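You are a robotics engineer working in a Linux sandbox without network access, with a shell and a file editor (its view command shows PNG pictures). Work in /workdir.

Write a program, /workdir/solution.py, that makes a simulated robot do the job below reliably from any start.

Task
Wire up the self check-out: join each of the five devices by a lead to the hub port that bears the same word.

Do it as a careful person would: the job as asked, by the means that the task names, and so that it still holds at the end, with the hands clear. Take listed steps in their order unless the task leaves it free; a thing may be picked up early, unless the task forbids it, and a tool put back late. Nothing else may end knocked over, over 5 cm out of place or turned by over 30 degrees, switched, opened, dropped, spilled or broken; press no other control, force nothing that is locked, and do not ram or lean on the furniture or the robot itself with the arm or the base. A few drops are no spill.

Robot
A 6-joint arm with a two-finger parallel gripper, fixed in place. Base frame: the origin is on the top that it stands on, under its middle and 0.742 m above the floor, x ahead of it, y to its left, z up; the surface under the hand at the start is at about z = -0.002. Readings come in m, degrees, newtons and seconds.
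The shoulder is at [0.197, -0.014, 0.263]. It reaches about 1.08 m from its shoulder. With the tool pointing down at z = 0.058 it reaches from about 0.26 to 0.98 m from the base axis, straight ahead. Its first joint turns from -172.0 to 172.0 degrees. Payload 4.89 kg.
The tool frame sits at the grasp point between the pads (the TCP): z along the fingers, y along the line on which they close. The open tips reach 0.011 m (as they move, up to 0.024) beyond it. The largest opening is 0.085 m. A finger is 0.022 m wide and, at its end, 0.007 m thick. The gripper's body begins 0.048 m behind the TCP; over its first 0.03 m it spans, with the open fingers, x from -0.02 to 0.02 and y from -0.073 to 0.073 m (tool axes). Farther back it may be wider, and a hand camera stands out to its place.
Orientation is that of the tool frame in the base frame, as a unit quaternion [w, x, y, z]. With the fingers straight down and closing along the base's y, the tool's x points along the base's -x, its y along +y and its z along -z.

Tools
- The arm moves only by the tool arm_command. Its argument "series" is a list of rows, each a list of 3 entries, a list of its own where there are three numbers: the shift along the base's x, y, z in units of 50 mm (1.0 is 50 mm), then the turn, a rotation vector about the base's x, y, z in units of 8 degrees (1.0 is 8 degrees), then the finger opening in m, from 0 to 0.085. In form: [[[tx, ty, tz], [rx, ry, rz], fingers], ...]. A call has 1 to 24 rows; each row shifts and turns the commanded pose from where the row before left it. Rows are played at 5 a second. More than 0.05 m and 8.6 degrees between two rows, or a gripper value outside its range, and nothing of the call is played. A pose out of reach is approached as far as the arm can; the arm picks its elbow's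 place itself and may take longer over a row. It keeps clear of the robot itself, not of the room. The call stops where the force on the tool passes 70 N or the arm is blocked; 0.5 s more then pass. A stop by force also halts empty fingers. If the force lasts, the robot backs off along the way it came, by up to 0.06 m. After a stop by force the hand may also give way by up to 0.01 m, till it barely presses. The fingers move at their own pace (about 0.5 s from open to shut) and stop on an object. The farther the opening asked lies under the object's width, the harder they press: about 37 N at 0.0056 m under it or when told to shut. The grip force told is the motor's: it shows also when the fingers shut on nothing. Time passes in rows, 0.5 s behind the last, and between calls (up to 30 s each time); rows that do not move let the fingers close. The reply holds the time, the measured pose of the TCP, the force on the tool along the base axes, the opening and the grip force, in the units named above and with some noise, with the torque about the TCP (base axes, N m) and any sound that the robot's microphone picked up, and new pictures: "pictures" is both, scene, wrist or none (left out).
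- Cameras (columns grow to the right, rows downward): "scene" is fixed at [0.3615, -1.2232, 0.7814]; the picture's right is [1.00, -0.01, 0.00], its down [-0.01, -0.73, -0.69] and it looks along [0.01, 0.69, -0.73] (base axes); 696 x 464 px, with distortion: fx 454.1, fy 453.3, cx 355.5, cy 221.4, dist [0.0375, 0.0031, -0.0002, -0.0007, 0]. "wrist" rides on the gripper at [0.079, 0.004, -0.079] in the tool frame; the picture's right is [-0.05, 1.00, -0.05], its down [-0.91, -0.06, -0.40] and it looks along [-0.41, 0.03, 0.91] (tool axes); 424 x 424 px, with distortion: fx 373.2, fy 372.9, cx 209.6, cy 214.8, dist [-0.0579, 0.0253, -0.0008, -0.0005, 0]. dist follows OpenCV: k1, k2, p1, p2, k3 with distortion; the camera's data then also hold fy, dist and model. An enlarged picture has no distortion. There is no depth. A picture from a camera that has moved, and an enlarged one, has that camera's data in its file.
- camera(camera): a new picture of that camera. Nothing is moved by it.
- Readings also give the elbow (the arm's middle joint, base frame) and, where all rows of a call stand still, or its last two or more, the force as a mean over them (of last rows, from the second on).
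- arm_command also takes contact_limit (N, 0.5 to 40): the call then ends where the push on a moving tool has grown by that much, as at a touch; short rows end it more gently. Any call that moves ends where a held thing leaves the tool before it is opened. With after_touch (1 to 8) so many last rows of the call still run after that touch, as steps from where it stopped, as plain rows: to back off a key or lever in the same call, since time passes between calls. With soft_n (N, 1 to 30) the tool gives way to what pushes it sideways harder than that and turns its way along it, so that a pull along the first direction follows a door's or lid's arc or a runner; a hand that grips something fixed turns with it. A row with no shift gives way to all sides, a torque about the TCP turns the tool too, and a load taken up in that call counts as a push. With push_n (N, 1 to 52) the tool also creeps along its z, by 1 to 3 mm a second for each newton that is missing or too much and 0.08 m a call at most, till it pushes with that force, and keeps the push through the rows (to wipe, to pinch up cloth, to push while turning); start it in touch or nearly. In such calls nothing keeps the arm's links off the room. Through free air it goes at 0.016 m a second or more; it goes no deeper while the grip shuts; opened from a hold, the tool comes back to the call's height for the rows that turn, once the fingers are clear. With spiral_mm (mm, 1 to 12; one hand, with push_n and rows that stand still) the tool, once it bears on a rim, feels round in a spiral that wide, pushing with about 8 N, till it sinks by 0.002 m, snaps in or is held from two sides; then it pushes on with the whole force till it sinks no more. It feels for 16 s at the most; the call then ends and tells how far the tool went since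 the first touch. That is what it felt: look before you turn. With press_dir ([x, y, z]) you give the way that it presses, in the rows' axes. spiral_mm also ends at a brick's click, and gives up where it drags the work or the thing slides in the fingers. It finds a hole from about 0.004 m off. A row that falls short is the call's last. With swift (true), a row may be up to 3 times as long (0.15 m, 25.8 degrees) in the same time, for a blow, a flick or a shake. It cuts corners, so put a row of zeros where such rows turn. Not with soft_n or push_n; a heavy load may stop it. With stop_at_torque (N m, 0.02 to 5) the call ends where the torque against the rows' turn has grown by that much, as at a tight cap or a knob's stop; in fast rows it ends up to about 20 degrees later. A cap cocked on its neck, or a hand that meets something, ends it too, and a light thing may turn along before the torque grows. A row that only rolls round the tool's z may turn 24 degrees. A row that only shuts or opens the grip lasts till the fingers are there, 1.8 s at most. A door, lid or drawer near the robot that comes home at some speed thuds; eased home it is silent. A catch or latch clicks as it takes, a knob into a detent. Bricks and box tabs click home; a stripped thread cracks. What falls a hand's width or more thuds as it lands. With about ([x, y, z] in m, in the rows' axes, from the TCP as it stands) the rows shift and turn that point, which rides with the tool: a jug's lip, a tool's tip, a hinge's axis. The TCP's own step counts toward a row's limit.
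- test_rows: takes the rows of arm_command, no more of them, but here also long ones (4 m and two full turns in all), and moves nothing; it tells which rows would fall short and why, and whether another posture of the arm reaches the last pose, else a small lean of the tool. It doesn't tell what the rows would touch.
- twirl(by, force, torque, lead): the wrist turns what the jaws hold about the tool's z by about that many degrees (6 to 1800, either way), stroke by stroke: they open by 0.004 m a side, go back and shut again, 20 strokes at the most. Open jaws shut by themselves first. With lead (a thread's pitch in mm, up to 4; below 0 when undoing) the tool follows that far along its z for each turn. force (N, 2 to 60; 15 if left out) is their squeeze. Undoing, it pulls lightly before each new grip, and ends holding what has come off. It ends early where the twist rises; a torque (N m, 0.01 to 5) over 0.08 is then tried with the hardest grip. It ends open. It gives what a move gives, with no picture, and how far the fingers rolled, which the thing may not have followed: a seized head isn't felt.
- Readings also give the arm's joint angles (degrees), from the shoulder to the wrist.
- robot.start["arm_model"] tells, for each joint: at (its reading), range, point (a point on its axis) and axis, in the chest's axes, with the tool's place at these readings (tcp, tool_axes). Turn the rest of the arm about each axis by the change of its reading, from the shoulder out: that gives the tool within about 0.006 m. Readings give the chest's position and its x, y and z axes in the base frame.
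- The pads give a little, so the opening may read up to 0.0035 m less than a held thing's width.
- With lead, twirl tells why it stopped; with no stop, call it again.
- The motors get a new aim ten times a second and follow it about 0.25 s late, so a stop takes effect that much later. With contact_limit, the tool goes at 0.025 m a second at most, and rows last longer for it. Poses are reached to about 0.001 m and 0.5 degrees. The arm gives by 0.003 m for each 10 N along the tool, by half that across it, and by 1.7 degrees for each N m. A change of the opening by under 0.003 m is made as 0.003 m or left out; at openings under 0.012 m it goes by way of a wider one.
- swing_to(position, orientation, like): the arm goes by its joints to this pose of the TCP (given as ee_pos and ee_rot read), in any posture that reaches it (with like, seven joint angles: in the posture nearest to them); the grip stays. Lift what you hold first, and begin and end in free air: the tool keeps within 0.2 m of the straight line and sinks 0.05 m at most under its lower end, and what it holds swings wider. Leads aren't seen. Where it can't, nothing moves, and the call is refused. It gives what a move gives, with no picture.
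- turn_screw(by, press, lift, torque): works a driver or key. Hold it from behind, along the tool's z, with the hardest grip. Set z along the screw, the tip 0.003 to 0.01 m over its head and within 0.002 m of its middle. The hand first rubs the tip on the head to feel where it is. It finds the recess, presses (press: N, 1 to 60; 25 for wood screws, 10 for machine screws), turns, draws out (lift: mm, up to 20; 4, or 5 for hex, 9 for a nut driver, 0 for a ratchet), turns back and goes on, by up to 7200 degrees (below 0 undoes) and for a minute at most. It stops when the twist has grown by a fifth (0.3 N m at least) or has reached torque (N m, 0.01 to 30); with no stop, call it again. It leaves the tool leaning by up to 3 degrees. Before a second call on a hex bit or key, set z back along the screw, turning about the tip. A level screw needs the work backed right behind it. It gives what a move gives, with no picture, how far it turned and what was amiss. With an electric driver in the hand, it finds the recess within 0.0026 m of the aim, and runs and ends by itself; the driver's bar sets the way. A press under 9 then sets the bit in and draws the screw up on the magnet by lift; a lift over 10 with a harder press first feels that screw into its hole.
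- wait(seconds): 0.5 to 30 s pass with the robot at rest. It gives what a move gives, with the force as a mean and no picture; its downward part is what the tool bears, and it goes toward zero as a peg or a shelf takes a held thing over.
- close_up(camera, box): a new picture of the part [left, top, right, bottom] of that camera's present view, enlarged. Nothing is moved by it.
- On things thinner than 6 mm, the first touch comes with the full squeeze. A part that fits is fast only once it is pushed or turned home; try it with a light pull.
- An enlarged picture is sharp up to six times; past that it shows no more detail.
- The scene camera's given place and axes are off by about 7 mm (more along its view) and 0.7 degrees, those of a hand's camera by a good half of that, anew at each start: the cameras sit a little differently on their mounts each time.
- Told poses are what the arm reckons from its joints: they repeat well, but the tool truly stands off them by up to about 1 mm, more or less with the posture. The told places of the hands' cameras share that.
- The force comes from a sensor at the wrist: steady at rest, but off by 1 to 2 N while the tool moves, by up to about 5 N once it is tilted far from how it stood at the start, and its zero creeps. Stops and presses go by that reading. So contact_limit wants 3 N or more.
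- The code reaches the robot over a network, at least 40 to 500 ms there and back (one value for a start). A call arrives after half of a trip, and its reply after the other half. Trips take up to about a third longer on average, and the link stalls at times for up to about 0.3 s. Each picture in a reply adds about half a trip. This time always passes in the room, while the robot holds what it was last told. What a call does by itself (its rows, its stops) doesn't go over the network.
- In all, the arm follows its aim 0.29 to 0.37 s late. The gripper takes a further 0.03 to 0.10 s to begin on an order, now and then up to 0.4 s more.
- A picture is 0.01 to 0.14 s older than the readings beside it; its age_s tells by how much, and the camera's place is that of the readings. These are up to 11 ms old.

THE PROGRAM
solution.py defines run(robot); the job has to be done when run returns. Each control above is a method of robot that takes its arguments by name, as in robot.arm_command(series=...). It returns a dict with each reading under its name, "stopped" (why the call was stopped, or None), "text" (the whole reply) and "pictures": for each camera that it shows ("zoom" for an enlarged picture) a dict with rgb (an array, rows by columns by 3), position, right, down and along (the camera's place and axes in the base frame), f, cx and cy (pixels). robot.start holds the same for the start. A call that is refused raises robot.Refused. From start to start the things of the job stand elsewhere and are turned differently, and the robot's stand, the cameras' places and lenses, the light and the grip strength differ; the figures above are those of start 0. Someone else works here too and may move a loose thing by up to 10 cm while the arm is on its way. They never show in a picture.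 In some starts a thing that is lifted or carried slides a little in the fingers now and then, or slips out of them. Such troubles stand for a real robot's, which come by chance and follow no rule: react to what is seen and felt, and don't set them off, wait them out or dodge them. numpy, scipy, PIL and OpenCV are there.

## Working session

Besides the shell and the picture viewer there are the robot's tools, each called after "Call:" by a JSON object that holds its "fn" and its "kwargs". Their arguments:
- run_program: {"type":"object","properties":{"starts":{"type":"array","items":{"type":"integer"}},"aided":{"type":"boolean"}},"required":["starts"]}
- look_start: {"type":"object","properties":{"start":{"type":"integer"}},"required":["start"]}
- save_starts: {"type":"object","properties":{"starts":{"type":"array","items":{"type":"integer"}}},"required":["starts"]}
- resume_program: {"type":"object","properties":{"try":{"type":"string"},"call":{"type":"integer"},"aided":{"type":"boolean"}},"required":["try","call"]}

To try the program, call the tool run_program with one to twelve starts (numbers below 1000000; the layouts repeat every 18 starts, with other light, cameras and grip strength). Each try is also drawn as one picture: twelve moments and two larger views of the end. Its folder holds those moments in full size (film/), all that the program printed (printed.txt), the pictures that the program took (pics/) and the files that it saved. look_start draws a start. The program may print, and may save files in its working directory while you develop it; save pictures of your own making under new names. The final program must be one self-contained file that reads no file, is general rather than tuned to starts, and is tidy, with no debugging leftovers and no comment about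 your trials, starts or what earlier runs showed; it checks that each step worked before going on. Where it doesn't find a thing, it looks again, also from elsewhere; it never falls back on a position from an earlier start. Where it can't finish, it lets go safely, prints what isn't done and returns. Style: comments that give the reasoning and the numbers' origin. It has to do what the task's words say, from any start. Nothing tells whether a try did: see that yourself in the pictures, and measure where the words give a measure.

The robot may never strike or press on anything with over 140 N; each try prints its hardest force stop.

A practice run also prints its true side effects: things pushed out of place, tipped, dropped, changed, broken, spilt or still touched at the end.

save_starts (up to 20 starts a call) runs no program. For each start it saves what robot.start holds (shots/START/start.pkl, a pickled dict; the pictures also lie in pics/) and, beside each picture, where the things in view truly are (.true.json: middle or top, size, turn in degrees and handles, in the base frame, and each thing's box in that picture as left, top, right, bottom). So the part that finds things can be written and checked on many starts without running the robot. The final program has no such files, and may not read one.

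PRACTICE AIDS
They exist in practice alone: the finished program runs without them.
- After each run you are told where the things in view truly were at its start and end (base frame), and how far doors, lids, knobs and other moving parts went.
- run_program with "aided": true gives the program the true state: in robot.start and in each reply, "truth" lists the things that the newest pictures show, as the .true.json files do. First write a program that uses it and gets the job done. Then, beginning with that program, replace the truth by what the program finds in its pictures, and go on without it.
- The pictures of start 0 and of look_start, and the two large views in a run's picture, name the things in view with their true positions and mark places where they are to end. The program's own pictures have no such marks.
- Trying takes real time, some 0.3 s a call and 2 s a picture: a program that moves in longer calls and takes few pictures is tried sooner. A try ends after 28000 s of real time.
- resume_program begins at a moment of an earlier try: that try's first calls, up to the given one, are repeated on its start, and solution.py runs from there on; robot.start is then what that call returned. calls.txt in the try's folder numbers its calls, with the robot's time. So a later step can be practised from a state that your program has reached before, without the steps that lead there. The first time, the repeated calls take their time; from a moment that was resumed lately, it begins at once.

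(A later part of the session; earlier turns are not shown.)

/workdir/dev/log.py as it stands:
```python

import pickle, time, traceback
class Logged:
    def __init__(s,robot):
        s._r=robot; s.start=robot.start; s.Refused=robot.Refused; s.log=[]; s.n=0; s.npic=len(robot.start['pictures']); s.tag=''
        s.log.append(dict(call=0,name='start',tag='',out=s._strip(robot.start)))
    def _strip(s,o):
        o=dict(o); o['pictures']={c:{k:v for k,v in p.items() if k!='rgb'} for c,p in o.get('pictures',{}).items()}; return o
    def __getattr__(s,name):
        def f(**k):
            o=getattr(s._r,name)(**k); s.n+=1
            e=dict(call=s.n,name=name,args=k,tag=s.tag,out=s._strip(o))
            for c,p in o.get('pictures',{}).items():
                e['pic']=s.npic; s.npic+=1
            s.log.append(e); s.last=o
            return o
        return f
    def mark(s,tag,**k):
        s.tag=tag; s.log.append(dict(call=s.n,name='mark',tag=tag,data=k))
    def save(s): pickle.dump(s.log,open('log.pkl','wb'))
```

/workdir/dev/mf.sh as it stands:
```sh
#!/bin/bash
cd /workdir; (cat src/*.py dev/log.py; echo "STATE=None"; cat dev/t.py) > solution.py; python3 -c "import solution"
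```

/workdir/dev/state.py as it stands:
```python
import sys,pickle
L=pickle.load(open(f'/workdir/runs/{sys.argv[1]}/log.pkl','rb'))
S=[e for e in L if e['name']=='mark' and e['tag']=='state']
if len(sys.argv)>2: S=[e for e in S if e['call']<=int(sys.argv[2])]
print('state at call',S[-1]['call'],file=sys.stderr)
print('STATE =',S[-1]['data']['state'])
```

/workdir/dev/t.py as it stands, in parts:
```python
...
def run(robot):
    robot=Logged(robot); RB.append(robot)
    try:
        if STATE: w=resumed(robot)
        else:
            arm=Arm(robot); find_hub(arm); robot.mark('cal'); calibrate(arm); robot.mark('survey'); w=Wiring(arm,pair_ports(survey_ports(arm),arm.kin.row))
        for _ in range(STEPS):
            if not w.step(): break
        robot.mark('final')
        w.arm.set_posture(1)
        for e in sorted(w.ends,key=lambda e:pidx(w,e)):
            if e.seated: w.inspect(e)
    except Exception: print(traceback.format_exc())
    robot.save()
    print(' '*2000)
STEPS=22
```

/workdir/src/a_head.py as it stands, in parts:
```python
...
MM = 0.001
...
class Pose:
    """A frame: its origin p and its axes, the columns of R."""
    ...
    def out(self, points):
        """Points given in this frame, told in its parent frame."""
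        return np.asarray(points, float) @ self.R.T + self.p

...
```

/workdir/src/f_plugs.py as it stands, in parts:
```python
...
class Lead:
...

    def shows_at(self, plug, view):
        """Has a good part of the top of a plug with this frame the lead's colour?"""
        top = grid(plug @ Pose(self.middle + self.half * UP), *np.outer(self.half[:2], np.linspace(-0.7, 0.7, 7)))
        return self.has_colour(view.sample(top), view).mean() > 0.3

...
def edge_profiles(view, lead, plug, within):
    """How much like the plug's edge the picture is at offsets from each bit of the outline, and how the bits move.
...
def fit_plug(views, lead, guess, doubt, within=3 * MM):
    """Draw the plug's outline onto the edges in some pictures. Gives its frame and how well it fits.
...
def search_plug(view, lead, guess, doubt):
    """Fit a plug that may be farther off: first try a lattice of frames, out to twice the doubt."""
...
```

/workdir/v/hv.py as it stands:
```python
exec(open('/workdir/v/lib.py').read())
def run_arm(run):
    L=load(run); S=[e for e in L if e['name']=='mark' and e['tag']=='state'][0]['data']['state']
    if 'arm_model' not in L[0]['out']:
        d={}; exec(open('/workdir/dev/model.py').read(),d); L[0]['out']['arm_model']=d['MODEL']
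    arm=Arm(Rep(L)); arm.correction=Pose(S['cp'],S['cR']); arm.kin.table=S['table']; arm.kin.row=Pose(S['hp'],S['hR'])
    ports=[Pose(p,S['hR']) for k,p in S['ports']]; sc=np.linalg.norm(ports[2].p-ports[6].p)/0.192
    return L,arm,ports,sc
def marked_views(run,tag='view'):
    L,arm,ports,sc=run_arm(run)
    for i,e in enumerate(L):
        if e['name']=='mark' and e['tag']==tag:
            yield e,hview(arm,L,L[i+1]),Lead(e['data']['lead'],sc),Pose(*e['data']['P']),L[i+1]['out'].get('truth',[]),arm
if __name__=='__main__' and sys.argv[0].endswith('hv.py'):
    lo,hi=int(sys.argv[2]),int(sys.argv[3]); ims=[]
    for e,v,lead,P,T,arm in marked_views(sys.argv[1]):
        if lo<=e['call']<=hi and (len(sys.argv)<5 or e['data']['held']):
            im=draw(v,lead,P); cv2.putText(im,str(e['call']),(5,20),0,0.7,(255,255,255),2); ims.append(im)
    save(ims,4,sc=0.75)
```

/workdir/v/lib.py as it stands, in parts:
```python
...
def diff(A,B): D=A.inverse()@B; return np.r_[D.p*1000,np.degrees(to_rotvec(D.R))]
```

Call:
{"fn": "run_program", "kwargs": {"starts": [18,21,22,27,28,33], "aided": true}}

```text
start 18: the program ran to its end; ended at 140 s after 101 calls; force stops 0; side effects: none; picture: runs/019_start18/film.png
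truly, at the start (base frame, m): grey lead middle [0.33, -0.25, 0.001]; grey plug middle [0.395, -0.307, 0.004], turned -95.0 degrees; grey plug middle [0.392, -0.221, 0.004], turned -117.0 degrees; black lead middle [0.248, -0.232, 0.001]; black plug middle [0.327, -0.394, 0.004], turned -102.0 degrees; black plug middle [0.397, -0.094, 0.004], turned -88.0 degrees; yellow lead middle [0.33, -0.689, 0.001]; yellow plug middle [0.438, -0.431, 0.004], turned -58.0 degrees; yellow plug middle [0.489, -0.922, 0.004], turned -98.0 degrees; blue lead middle [0.349, -0.699, 0.002]; blue plug middle [0.347, -0.53, 0.004], turned -48.0 degrees; blue plug middle [0.49, -0.728, 0.004], turned -36.0 degrees; red lead middle [0.408, -0.613, 0.001]; red plug middle [0.434, -0.546, 0.004], turned -58.0 degrees; red plug middle [0.465, -0.594, 0.004], turned -25.0 degrees
truly, at the end (base frame, m): grey lead middle [0.33, -0.25, 0.001]; grey plug middle [0.395, -0.307, 0.004], turned -95.0 degrees; grey plug middle [0.392, -0.221, 0.004], turned -117.0 degrees; black lead middle [0.248, -0.232, 0.001]; black plug middle [0.327, -0.394, 0.004], turned -102.0 degrees; black plug middle [0.397, -0.094, 0.004], turned -88.0 degrees; yellow lead middle [0.33, -0.689, 0.001]; yellow plug middle [0.438, -0.431, 0.004], turned -58.0 degrees; yellow plug middle [0.489, -0.922, 0.004], turned -98.0 degrees; blue lead middle [0.349, -0.699, 0.002]; blue plug middle [0.347, -0.53, 0.004], turned -48.0 degrees; blue plug middle [0.49, -0.728, 0.004], turned -36.0 degrees; red lead middle [0.408, -0.613, 0.001]; red plug middle [0.434, -0.546, 0.004], turned -58.0 degrees; red plug middle [0.465, -0.594, 0.004], turned -25.0 degrees
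rt.p)[1] + aside, 0]), *station)
    ~~~~~~~~~~~~^^^^^^^^^^^^^^^^^^^^^^^^^^^^^^^^^^^^^^^^^^^^^^^^^^^^^^^^^^^^^^^^^^^^^^^^^^
  File "solution.py", line 1461, in g
    r=f(*a,**k)
  File "solution.py", line 1376, in look_at
    plugs = self.plugs_in(view, lead, spot, 0.6 * distance)
  File "solution.py", line 1354, in plugs_in
    if quality < 0.55 or in_port or lead.apart(plug, found) < 0.012:
                                    ^^^^^^^^^^
AttributeError: 'Lead' object has no attribute 'apart'

start 21: the program ran to its end; ended at 201 s after 161 calls; force stops 0; side effects: none; picture: runs/019_start21/film.png
truly, at the start (base frame, m): grey lead middle [0.706, -0.464, -0.006]; grey plug middle [0.629, -0.464, -0.003], turned 121.0 degrees; grey plug middle [0.66, -0.518, -0.003], turned 99.0 degrees; black lead middle [0.715, -0.395, -0.006]; black plug middle [0.549, -0.464, -0.003], turned 150.0 degrees; black plug middle [0.807, -0.545, -0.003], turned 158.0 degrees; yellow lead middle [0.312, -0.27, -0.006]; yellow plug middle [0.495, -0.438, -0.002], turned 160.0 degrees; yellow plug middle [0.097, -0.332, -0.002], turned -172.0 degrees; blue lead middle [0.34, -0.263, -0.004]; blue plug middle [0.452, -0.37, -0.002], turned -172.0 degrees; blue plug middle [0.209, -0.363, -0.002], turned 169.0 degrees; red lead middle [0.316, -0.324, -0.006]; red plug middle [0.364, -0.386, -0.003], turned -179.0 degrees; red plug middle [0.276, -0.382, -0.003], turned -170.0 degrees
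truly, at the end (base frame, m): grey lead middle [0.706, -0.464, -0.006]; grey plug middle [0.629, -0.464, -0.003], turned 121.0 degrees; grey plug middle [0.66, -0.518, -0.003], turned 99.0 degrees; black lead middle [0.715, -0.395, -0.006]; black plug middle [0.549, -0.464, -0.003], turned 150.0 degrees; black plug middle [0.807, -0.545, -0.003], turned 158.0 degrees; yellow lead middle [0.312, -0.27, -0.006]; yellow plug middle [0.495, -0.438, -0.002], turned 160.0 degrees; yellow plug middle [0.097, -0.332, -0.002], turned -172.0 degrees; blue lead middle [0.34, -0.263, -0.004]; blue plug middle [0.452, -0.37, -0.002], turned -172.0 degrees; blue plug middle [0.209, -0.363, -0.002], turned 169.0 degrees; red lead middle [0.316, -0.324, -0.006]; red plug middle [0.364, -0.386, -0.003], turned -179.0 degrees; red plug middle [0.276, -0.382, -0.003], turned -170.0 degrees
rt.p)[1] + aside, 0]), *station)
    ~~~~~~~~~~~~^^^^^^^^^^^^^^^^^^^^^^^^^^^^^^^^^^^^^^^^^^^^^^^^^^^^^^^^^^^^^^^^^^^^^^^^^^
  File "solution.py", line 1461, in g
    r=f(*a,**k)
  File "solution.py", line 1376, in look_at
    plugs = self.plugs_in(view, lead, spot, 0.6 * distance)
  File "solution.py", line 1354, in plugs_in
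    if quality < 0.55 or in_port or lead.apart(plug, found) < 0.012:
                                    ^^^^^^^^^^
AttributeError: 'Lead' object has no attribute 'apart'

start 22: the program ran to its end; ended at 122 s after 103 calls; force stops 0; side effects: none; picture: runs/019_start22/film.png
truly, at the start (base frame, m): grey lead middle [0.744, -0.429, -0.006]; grey plug middle [0.659, -0.456, -0.003], turned 150.0 degrees; grey plug middle [0.75, -0.499, -0.003], turned 122.0 degrees; black lead middle [0.744, -0.295, -0.005]; black plug middle [0.551, -0.363, -0.003], turned 162.0 degrees; black plug middle [0.896, -0.424, -0.003], turned 174.0 degrees; yellow lead middle [0.408, -0.276, -0.006]; yellow plug middle [0.559, -0.43, -0.003], turned 158.0 degrees; yellow plug middle [0.147, -0.263, -0.003], turned 132.0 degrees; blue lead middle [0.298, -0.364, -0.006]; blue plug middle [0.434, -0.447, -0.003], turned -172.0 degrees; blue plug middle [0.223, -0.464, -0.003], turned -126.0 degrees; red lead middle [0.353, -0.353, -0.006]; red plug middle [0.402, -0.405, -0.003], turned 175.0 degrees; red plug middle [0.325, -0.414, -0.003], turned -152.0 degrees
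truly, at the end (base frame, m): grey lead middle [0.744, -0.429, -0.006]; grey plug middle [0.659, -0.456, -0.003], turned 150.0 degrees; grey plug middle [0.75, -0.499, -0.003], turned 122.0 degrees; black lead middle [0.744, -0.295, -0.005]; black plug middle [0.551, -0.363, -0.003], turned 162.0 degrees; black plug middle [0.896, -0.424, -0.003], turned 174.0 degrees; yellow lead middle [0.408, -0.276, -0.006]; yellow plug middle [0.559, -0.43, -0.003], turned 158.0 degrees; yellow plug middle [0.147, -0.263, -0.003], turned 132.0 degrees; blue lead middle [0.298, -0.364, -0.006]; blue plug middle [0.434, -0.447, -0.003], turned -172.0 degrees; red lead middle [0.353, -0.353, -0.006]; red plug middle [0.402, -0.405, -0.003], turned 175.0 degrees; red plug middle [0.325, -0.414, -0.003], turned -152.0 degrees
rt.p)[1] + aside, 0]), *station)
    ~~~~~~~~~~~~^^^^^^^^^^^^^^^^^^^^^^^^^^^^^^^^^^^^^^^^^^^^^^^^^^^^^^^^^^^^^^^^^^^^^^^^^^
  File "solution.py", line 1461, in g
    r=f(*a,**k)
  File "solution.py", line 1376, in look_at
    plugs = self.plugs_in(view, lead, spot, 0.6 * distance)
  File "solution.py", line 1354, in plugs_in
    if quality < 0.55 or in_port or lead.apart(plug, found) < 0.012:
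                                    ^^^^^^^^^^
AttributeError: 'Lead' object has no attribute 'apart'

start 27: the program ran to its end; ended at 146 s after 143 calls; force stops 0; side effects: none; picture: runs/019_start27/film.png
truly, at the start (base frame, m): grey lead middle [0.218, -0.328, -0.004]; grey plug middle [0.289, -0.348, -0.001], turned -55.0 degrees; grey plug middle [0.265, -0.254, -0.001], turned -72.0 degrees; black lead middle [0.146, -0.224, -0.004]; black plug middle [0.214, -0.425, -0.001], turned -113.0 degrees; black plug middle [0.262, -0.085, -0.001], turned -124.0 degrees; yellow lead middle [0.092, -0.71, -0.004]; yellow plug middle [0.225, -0.503, 0.0], turned -89.0 degrees; yellow plug middle [0.244, -0.966, 0.0], turned -122.0 degrees; blue lead middle [0.085, -0.693, -0.004]; blue plug middle [0.176, -0.575, 0.0], turned -83.0 degrees; blue plug middle [0.186, -0.731, 0.0], turned -43.0 degrees; red lead middle [0.194, -0.649, -0.004]; red plug middle [0.252, -0.598, 0.0], turned -88.0 degrees; red plug middle [0.255, -0.696, 0.0], turned -88.0 degrees
truly, at the end (base frame, m): grey lead middle [0.218, -0.328, -0.004]; grey plug middle [0.289, -0.348, -0.001], turned -55.0 degrees; grey plug middle [0.265, -0.254, -0.001], turned -72.0 degrees; black lead middle [0.146, -0.224, -0.004]; black plug middle [0.214, -0.425, -0.001], turned -113.0 degrees; black plug middle [0.262, -0.085, -0.001], turned -124.0 degrees; yellow lead middle [0.092, -0.71, -0.004]; yellow plug middle [0.225, -0.503, 0.0], turned -89.0 degrees; yellow plug middle [0.244, -0.966, 0.0], turned -122.0 degrees; blue lead middle [0.085, -0.693, -0.004]; blue plug middle [0.176, -0.575, 0.0], turned -83.0 degrees; blue plug middle [0.186, -0.731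, 0.0], turned -43.0 degrees; red lead middle [0.194, -0.649, -0.004]; red plug middle [0.252, -0.598, 0.0], turned -88.0 degrees; red plug middle [0.255, -0.696, 0.0], turned -88.0 degrees
rt.p)[1] + aside, 0]), *station)
    ~~~~~~~~~~~~^^^^^^^^^^^^^^^^^^^^^^^^^^^^^^^^^^^^^^^^^^^^^^^^^^^^^^^^^^^^^^^^^^^^^^^^^^
  File "solution.py", line 1461, in g
    r=f(*a,**k)
  File "solution.py", line 1376, in look_at
    plugs = self.plugs_in(view, lead, spot, 0.6 * distance)
  File "solution.py", line 1354, in plugs_in
    if quality < 0.55 or in_port or lead.apart(plug, found) < 0.012:
                                    ^^^^^^^^^^
AttributeError: 'Lead' object has no attribute 'apart'

start 28: the program ran to its end; ended at 114 s after 102 calls; force stops 0; side effects: none; picture: runs/019_start28/film.png
truly, at the start (base frame, m): grey lead middle [0.769, -0.269, -0.007]; grey plug middle [0.744, -0.356, -0.004], turned -171.0 degrees; grey plug middle [0.807, -0.313, -0.004], turned 168.0 degrees; black lead middle [0.701, -0.298, -0.006]; black plug middle [0.622, -0.43, -0.004], turned -114.0 degrees; black plug middle [0.917, -0.307, -0.004], turned -145.0 degrees; yellow lead middle [0.386, -0.234, -0.007]; yellow plug middle [0.59, -0.369, -0.003], turned 159.0 degrees; yellow plug middle [0.086, -0.329, -0.003], turned 133.0 degrees; blue lead middle [0.403, -0.268, -0.007]; blue plug middle [0.482, -0.342, -0.003], turned 127.0 degrees; blue plug middle [0.272, -0.378, -0.003], turned 174.0 degrees; red lead middle [0.398, -0.291, -0.007]; red plug middle [0.447, -0.335, -0.004], turned -176.0 degrees; red plug middle [0.367, -0.368, -0.004], turned -180.0 degrees
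truly, at the end (base frame, m): grey lead middle [0.769, -0.269, -0.007]; grey plug middle [0.744, -0.356, -0.004], turned -171.0 degrees; grey plug middle [0.807, -0.313, -0.004], turned 168.0 degrees; black lead middle [0.701, -0.298, -0.006]; black plug middle [0.622, -0.43, -0.004], turned -114.0 degrees; black plug middle [0.917, -0.307, -0.004], turned -145.0 degrees; yellow lead middle [0.386, -0.234, -0.007]; yellow plug middle [0.59, -0.369, -0.003], turned 159.0 degrees; yellow plug middle [0.086, -0.329, -0.003], turned 133.0 degrees; blue lead middle [0.403, -0.268, -0.007]; blue plug middle [0.482, -0.342, -0.003], turned 127.0 degrees; blue plug middle [0.272, -0.378, -0.003], turned 174.0 degrees; red lead middle [0.398, -0.291, -0.007]; red plug middle [0.447, -0.335, -0.004], turned -176.0 degrees; red plug middle [0.367, -0.368, -0.004], turned -180.0 degrees
rt.p)[1] + aside, 0]), *station)
    ~~~~~~~~~~~~^^^^^^^^^^^^^^^^^^^^^^^^^^^^^^^^^^^^^^^^^^^^^^^^^^^^^^^^^^^^^^^^^^^^^^^^^^
  File "solution.py", line 1461, in g
    r=f(*a,**k)
  File "solution.py", line 1376, in look_at
    plugs = self.plugs_in(view, lead, spot, 0.6 * distance)
  File "solution.py", line 1354, in plugs_in
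    if quality < 0.55 or in_port or lead.apart(plug, found) < 0.012:
                                    ^^^^^^^^^^
AttributeError: 'Lead' object has no attribute 'apart'

start 33: the program ran to its end; ended at 163 s after 102 calls; force stops 0; side effects: none; picture: runs/019_start33/film.png
truly, at the start (base frame, m): grey lead middle [0.15, -0.372, -0.002]; grey plug middle [0.164, -0.45, -0.001], turned -124.0 degrees; grey plug middle [0.253, -0.345, -0.001], turned -85.0 degrees; black lead middle [0.175, -0.301, -0.001]; black plug middle [0.351, -0.435, -0.001], turned -95.0 degrees; black plug middle [0.208, -0.137, -0.001], turned -99.0 degrees; yellow lead middle [0.217, -0.696, -0.004]; yellow plug middle [0.326, -0.453, 0.0], turned -90.0 degrees; yellow plug middle [0.373, -0.871, 0.0], turned -86.0 degrees; blue lead middle [0.306, -0.675, -0.004]; blue plug middle [0.401, -0.559, 0.0], turned -88.0 degrees; blue plug middle [0.424, -0.77, 0.0], turned -80.0 degrees; red lead middle [0.298, -0.679, -0.004]; red plug middle [0.354, -0.646, 0.0], turned -112.0 degrees; red plug middle [0.355, -0.703, 0.0], turned -58.0 degrees
truly, at the end (base frame, m): grey lead middle [0.15, -0.372, -0.002]; grey plug middle [0.164, -0.45, -0.001], turned -124.0 degrees; grey plug middle [0.253, -0.345, -0.001], turned -85.0 degrees; black lead middle [0.175, -0.301, -0.001]; black plug middle [0.351, -0.435, -0.001], turned -95.0 degrees; black plug middle [0.208, -0.137, -0.001], turned -99.0 degrees; yellow lead middle [0.217, -0.696, -0.004]; yellow plug middle [0.326, -0.453, 0.0], turned -90.0 degrees; yellow plug middle [0.373, -0.871, 0.0], turned -86.0 degrees; blue lead middle [0.306, -0.675, -0.004]; blue plug middle [0.401, -0.559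, 0.0], turned -88.0 degrees; blue plug middle [0.424, -0.77, 0.0], turned -80.0 degrees; red lead middle [0.298, -0.679, -0.004]; red plug middle [0.354, -0.646, 0.0], turned -112.0 degrees; red plug middle [0.355, -0.703, 0.0], turned -58.0 degrees
rt.p)[1] + aside, 0]), *station)
    ~~~~~~~~~~~~^^^^^^^^^^^^^^^^^^^^^^^^^^^^^^^^^^^^^^^^^^^^^^^^^^^^^^^^^^^^^^^^^^^^^^^^^^
  File "solution.py", line 1461, in g
    r=f(*a,**k)
  File "solution.py", line 1376, in look_at
    plugs = self.plugs_in(view, lead, spot, 0.6 * distance)
  File "solution.py", line 1354, in plugs_in
    if quality < 0.55 or in_port or lead.apart(plug, found) < 0.012:
                                    ^^^^^^^^^^
AttributeError: 'Lead' object has no attribute 'apart'
```

```bash
cd /workdir; python3 - <<'E'
s=open('src/f_plugs.py').read()
s=s.replace('''    def shows_at(self''','''    def apart(self, plug, others):
        """How far a plug's middle is from the nearest of some others'."""
        return min((np.linalg.norm(plug.out(self.middle) - other.out(self.middle)) for other in others if other), default=1)

    def shows_at(self''')
open('src/f_plugs.py','w').write(s)
E
sed -i "s/print(' '\*2000)/print(('.'*99+chr(10))*25)/" dev/t.py
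cat > v/t9.py <<'E'
exec(open('v/hv.py').read())
for e,v,lead,P,T,arm in marked_views('018_start16'):
    if e['call']>460: break
    if e['data']['held']:
        plug,_=fit_plug([v],lead,P,(1.5,.5,1,.1,3,.5),2*MM); print(e['call'],lead.name,'held',diff(P,plug).round(1),edge_profiles(v,lead,plug,0.4*MM)[1].max(1).round(1),lead.shows_at(plug,v))
    else:
        plug,q=fit_plug([v],lead,P,(.15,1.5,0,0,0,1),2*MM); p2,q2=search_plug(v,lead,P@Pose([-.004,0,0]),(4, 0.9, 0.1, 0, 0.1, 0.1)); print(e['call'],lead.name,diff(P,plug).round(1),round(q,2),diff(P,p2).round(1),round(q2,2),lead.shows_at(plug,v))
E
python3 v/t9.py; dev/mf.sh
```

```text
30 grey [ 0.1  0.   0.   0.   0.  -0.2] 0.81 [ 0.9  0.1  0.  -0.  -0.  -0. ] 0.82 True
34 grey [ 0.  -0.1  0.   0.   0.   0.1] 0.56 [ 2.9 -0.   0.   0.  -0.  -0. ] 0.56 True
42 grey held [-1.1 -0.1 -0.7 -0.   0.5  0. ] [0.4 0.6 0.8 0.9 0.9 0.9 0.9 1.  1.  0.9 0.9] True
67 grey [0.1 0.  0.  0.  0.  0.1] 0.7 [ 0.6 -0.   0.  -0.  -0.   0. ] 0.67 True
69 grey [-0.  -0.   0.   0.   0.  -0.1] 0.63 [ 3.1  0.1  0.  -0.  -0.  -0. ] 0.66 True
77 grey held [ 0.1  0.1  1.   0.  -2.7 -0.1] [0.7 0.7 0.8 0.9 0.9 0.9 0.8 0.8 0.9] True
105 red [0.1 0.1 0.  0.  0.  0.1] 0.82 [ 0.3  0.  -0.   0.   0.   0. ] 0.81 True
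109 red [ 0.  -0.   0.   0.   0.  -0.1] 0.74 [ 0.2 -0.  -0.   0.   0.  -0. ] 0.74 True
117 red held [-0.  -0.  -0.1  0.   0.1 -0. ] [0.8 0.7 0.7] True
135 red [ 0.1 -0.1  0.   0.   0.  -0. ] 0.84 [ 0.5 -0.1 -0.   0.   0.  -0. ] 0.84 True
139 red [-0.  0.  0.  0.  0. -0.] 0.83 [-0.8  0.  -0.  -0.   0.   0. ] 0.85 True
147 red held [-0.  -0.  -0.1  0.   0.1 -0. ] [0.9 0.9 0.9] True
162 blue [ 0.1 -0.2  0.   0.   0.  -0.2] 0.87 [ 0.6 -0.1 -0.  -0.  -0.  -0. ] 0.87 True
166 blue [-0.   0.1  0.   0.   0.  -0. ] 0.89 [-0.1  0.1  0.  -0.  -0.  -0. ] 0.89 True
174 blue held [-0.3 -0.   0.7  0.  -2.6 -0. ] [0.9 0.9 0.9 0.9 0.9 0.9 0.9] True
202 blue [ 0.1 -0.   0.   0.   0.  -0.1] 0.82 [ 0.7  0.  -0.  -0.   0.  -0. ] 0.81 True
206 blue [0.  0.3 0.  0.  0.  0.6] 0.78 [ 0.1  0.  -0.  -0.   0.   0. ] 0.79 True
214 blue held [ 0.3  0.   0.3 -0.  -0.2  0. ] [0.7 0.7 0.9 0.9 0.9 0.9 0.9] True
243 black [ 0.1  0.1  0.   0.   0.  -0. ] 0.55 [ 4.7 -0.  -0.   0.  -0.   0. ] 0.49 True
247 black [-0.  -0.5  0.   0.   0.  -0.1] 0.51 [-1.6 -0.  -0.  -0.   0.  -0. ] 0.57 True
255 black held [-1.1 -0.  -1.   0.  -0.1 -0. ] [0.9 0.9 0.9 0.9 0.9 0.9 0.9 0.8 0.8 0.9 0.9] True
280 yellow [ 0.  -0.2  0.   0.   0.  -0. ] 0.71 [ 1.5 -0.2 -0.  -0.   0.   0. ] 0.82 True
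284 yellow [-0.  0.  0.  0.  0.  0.] 0.8 [-0.1  0.  -0.  -0.   0.   0. ] 0.8 True
292 yellow held [-0.2 -0.   0.7  0.  -2.4 -0. ] [0.9 0.9 0.9 0.9 0.9 0.9 0.9] True
336 black [ 0.  -0.4  0.   0.   0.  -0. ] 0.88 [ 0.1 -0.3 -0.  -0.   0.   0. ] 0.88 True
340 black [-0.  -0.4  0.   0.   0.  -0.6] 0.84 [ 0.  -0.2 -0.  -0.   0.  -0. ] 0.84 True
348 black held [ 0.2 -0.  -0.  -0.   0.4  0. ] [0.7 0.6 0.9 0.7 0.6 0.6 0.9 0.7 0.6] True
371 yellow [0.1 0.1 0.  0.  0.  0.5] 0.83 [ 0.2 -0.1 -0.  -0.   0.   0. ] 0.84 True
375 yellow [-0.1 -0.2  0.   0.   0.   0.1] 0.84 [-0.3 -0.3 -0.  -0.   0.   0. ] 0.84 True
383 yellow held [-0.4  0.1 -0.4 -0.   0.6 -0. ] [0.7 0.7 0.9 0.9 0.9 0.9 0.9 0.8 0.8] False
408 red [ 0.   0.1  0.   0.   0.  -0.1] 0.85 [ 0.3  0.1 -0.  -0.   0.  -0. ] 0.85 True
412 red [ 0.  -0.1  0.   0.   0.  -0. ] 0.85 [ 0.3 -0.1 -0.  -0.   0.  -0. ] 0.84 True
420 red held [-0.  -0.  -0.   0.   0.1 -0. ] [0.6 0.8 0.7] True
435 red [-0.  -0.   0.   0.   0.  -0.1] 0.83 [-0. -0. -0. -0.  0. -0.] 0.84 True
439 red [-0.  -0.1  0.   0.   0.  -0.1] 0.83 [-0.2 -0.1 -0.  -0.   0.  -0. ] 0.82 True
447 red held [ 0.1 -0.   0.2  0.  -0.2 -0. ] [0.9 0.9 0.9] True
```

```bash
cd /workdir && ls && wc -l src/*.py dev/* solution.py && cat dev/mf.sh dev/t.py dev/mr.sh
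```

```text
dev
pics
runs
shots
solution.py
src
start0
v
   128 src/a_head.py
   329 src/b_arm.py
    70 src/c_hub.py
    88 src/d_cal.py
   165 src/e_ports.py
   199 src/f_plugs.py
   179 src/g_grasp.py
   163 src/h_handle.py
   115 src/i_main.py
    38 dev/base.py
    22 dev/e1.py
    13 dev/e10.py
    31 dev/e2.py
    37 dev/e3.py
    18 dev/e4.py
    34 dev/e5.py
    17 dev/e6.py
    27 dev/e7.py
    29 dev/e8.py
    21 dev/e9.py
    20 dev/log.py
     2 dev/mf.sh
     2 dev/mk.sh
     1 dev/model.py
     2 dev/mr.sh
     6 dev/state.py
    76 dev/t.py
    37 dev/x.py
  1533 solution.py
  3402 total
#!/bin/bash
cd /workdir; (cat src/*.py dev/log.py; echo "STATE=None"; cat dev/t.py) > solution.py; python3 -c "import solution"

np.set_printoptions(suppress=True,linewidth=200,precision=1)
RB=[]; SN=[]; CUR={}
def wrap(cls,name,before=None,after=None):
    f=getattr(cls,name)
    def g(*a,**k):
        if before: before(*a,**k)
        r=f(*a,**k)
        if after: after(r,*a,**k)
        return r
    setattr(cls,name,g)
def pd(P): return None if P is None else (P.p.tolist(),P.R.tolist())
def dif(A,B): D=A.inverse()@B; return np.r_[D.p*1000,np.degrees(to_rotvec(D.R))]
def true_of(lead,P):
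    T=[t for t in RB[0].last.get('truth',[]) if t['name']==lead.name+' plug']
    if not T: return ''
    c=P.out([(lead.nose-lead.body-lead.relief)/2,0,0]); t=min(T,key=lambda t:np.linalg.norm(t['centre']-c))
    return 'T %s y%.0f t%.0f'%(((t['centre']-c)@P.R*1000).round(1),(t['yaw']+90-heading_of(P.R[:,0])+180)%360-180,t['tilt'])
def pidx(w,e): return sorted(w.ends,key=lambda e:-w.row.into(e.port.p)[1]).index(e)
def gname(lead,G):
    for c in SQUARE_GRIPS+ROUGH_GRIPS:
        g=side_grip(lead,*c)
        if np.allclose(g.p,G.p) and np.allclose(g.R,G.R): return c
def state(w):
    a=w.arm
    return dict(cp=a.correction.p.tolist(),cR=a.correction.R.tolist(),table=float(a.kin.table),hp=w.row.p.tolist(),hR=w.row.R.tolist(),
       ports=[(e.lead.kind,e.port.p.tolist()) for e in sorted(w.ends,key=lambda e:-w.row.into(e.port.p)[1])],ends=[(pd(e.plug),e.seated,e.tries) for e in w.ends])
wrap(Wiring,'step',lambda w:RB[0].mark('state',state=state(w)))
def _b(w,plan):
    e=plan.end; RB[0].mark('job',k=pidx(w,e),lead=e.lead.name)
    print('== [%d] %d %s'%(RB[0].n,pidx(w,e),e.lead.name),gname(e.lead,plan.grip),'o%.0f'%((plan.opening-e.lead.width)*1e3),'post',plan.posture,'at',dif(e.port,e.plug)[[0,1,5]].round(),'-> %s'%dif(e.port,plan.resting_place)[[0,1,5]].round() if plan.resting_place else 'FIX' if e.regrip else '')
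wrap(Wiring,'carry_out',_b)
wrap(Wiring,'look_at',lambda w,spot,*a,**k:RB[0].mark('look',spot=spot,a=a,state=state(w)))
def _b(h,P): RB[0].mark('view',P=pd(P),lead=h.lead.name,held=h.grip is not None)
def _a(v,h,P): CUR['v']=v; CUR['P']=P
wrap(Handling,'view_of',_b,_a)
def _a(r,h,plug,grip,opening): print('  took',dif(grip.inverse(),h.grip.inverse()),'w %.1f/%.1f'%(h.arm.width*1e3,h.lead.width*1e3),'gf',RB[0].last['grip_force'],'moved',dif(plug,h.plug)[[0,1,5]])
wrap(Handling,'take',None,_a)
def _a(r,h): print('  hand',dif(CUR['P'],h.plug),'q %.2f'%fit_quality(CUR['v'],h.lead,h.plug),'w %.1f'%(h.arm.width*1e3),true_of(h.lead,h.plug))
wrap(Handling,'look_in_hand',None,_a)
def _b(h,*a): CUR['n']=len(RB[0].log)
def _a(r,h,port,far,zero):
    s=''
    for e in RB[0].log[CUR['n']:]:
        if 'ee_pos' not in e.get('out',{}): continue
        o=e['out']; p=port.into((pose_of(o)@h.grip.inverse()).p)*1000; f=(o['ft_force']-zero)@port.R
        if f[0]<-1: s+=' %.1f:%.0f'%(p[0],-f[0])+('(%.0f,%.0f)'%tuple(f[1:]) if abs(f[1:]).max()>2 else '')+('*' if 'snap' in o['text'] else '')
    print('  push',s,'| yz',p[1:])
wrap(Handling,'push',_b,_a)
def resumed(robot):
    if 'arm_model' not in robot.start: robot.start['arm_model']=MODEL
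    arm=Arm(robot); S=STATE
    arm.correction=Pose(S['cp'],S['cR']); arm.kin.table=S['table']; arm.kin.row=Pose(S['hp'],S['hR'])
    PP=[Port(k,np.array(p)) for k,p in S['ports']]
    w=Wiring(arm,[(PP[a],PP[b]) for a,b in ((2,1),(3,0),(4,9),(5,8),(6,7))])
    for e,(p,s,t) in zip(w.ends,S.get('ends',[])): e.plug,e.seated,e.tries=p and Pose(*p),s,t
    return w
def _a(r,h,port): print('  gap',r and round(r*1000,1),true_of(h.lead,port))
wrap(Handling,'gap',None,_a)
wrap(Handling,'press_home',lambda *a:print('  PRESS HOME'))
def run(robot):
    robot=Logged(robot); RB.append(robot)
    try:
        if STATE: w=resumed(robot)
        else:
            arm=Arm(robot); find_hub(arm); robot.mark('cal'); calibrate(arm); robot.mark('survey'); w=Wiring(arm,pair_ports(survey_ports(arm),arm.kin.row))
        for _ in range(STEPS):
            if not w.step(): break
        robot.mark('final')
        w.arm.set_posture(1)
        for e in sorted(w.ends,key=lambda e:pidx(w,e)):
            if e.seated: w.inspect(e)
    except Exception: print(traceback.format_exc())
    robot.save()
    print(('.'*99+chr(10))*25)
STEPS=22
#!/bin/bash
cd /workdir; (cat src/*.py dev/log.py dev/model.py; python3 dev/state.py $1 $2; cat dev/t.py) > solution.py; python3 -c "import solution"
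```

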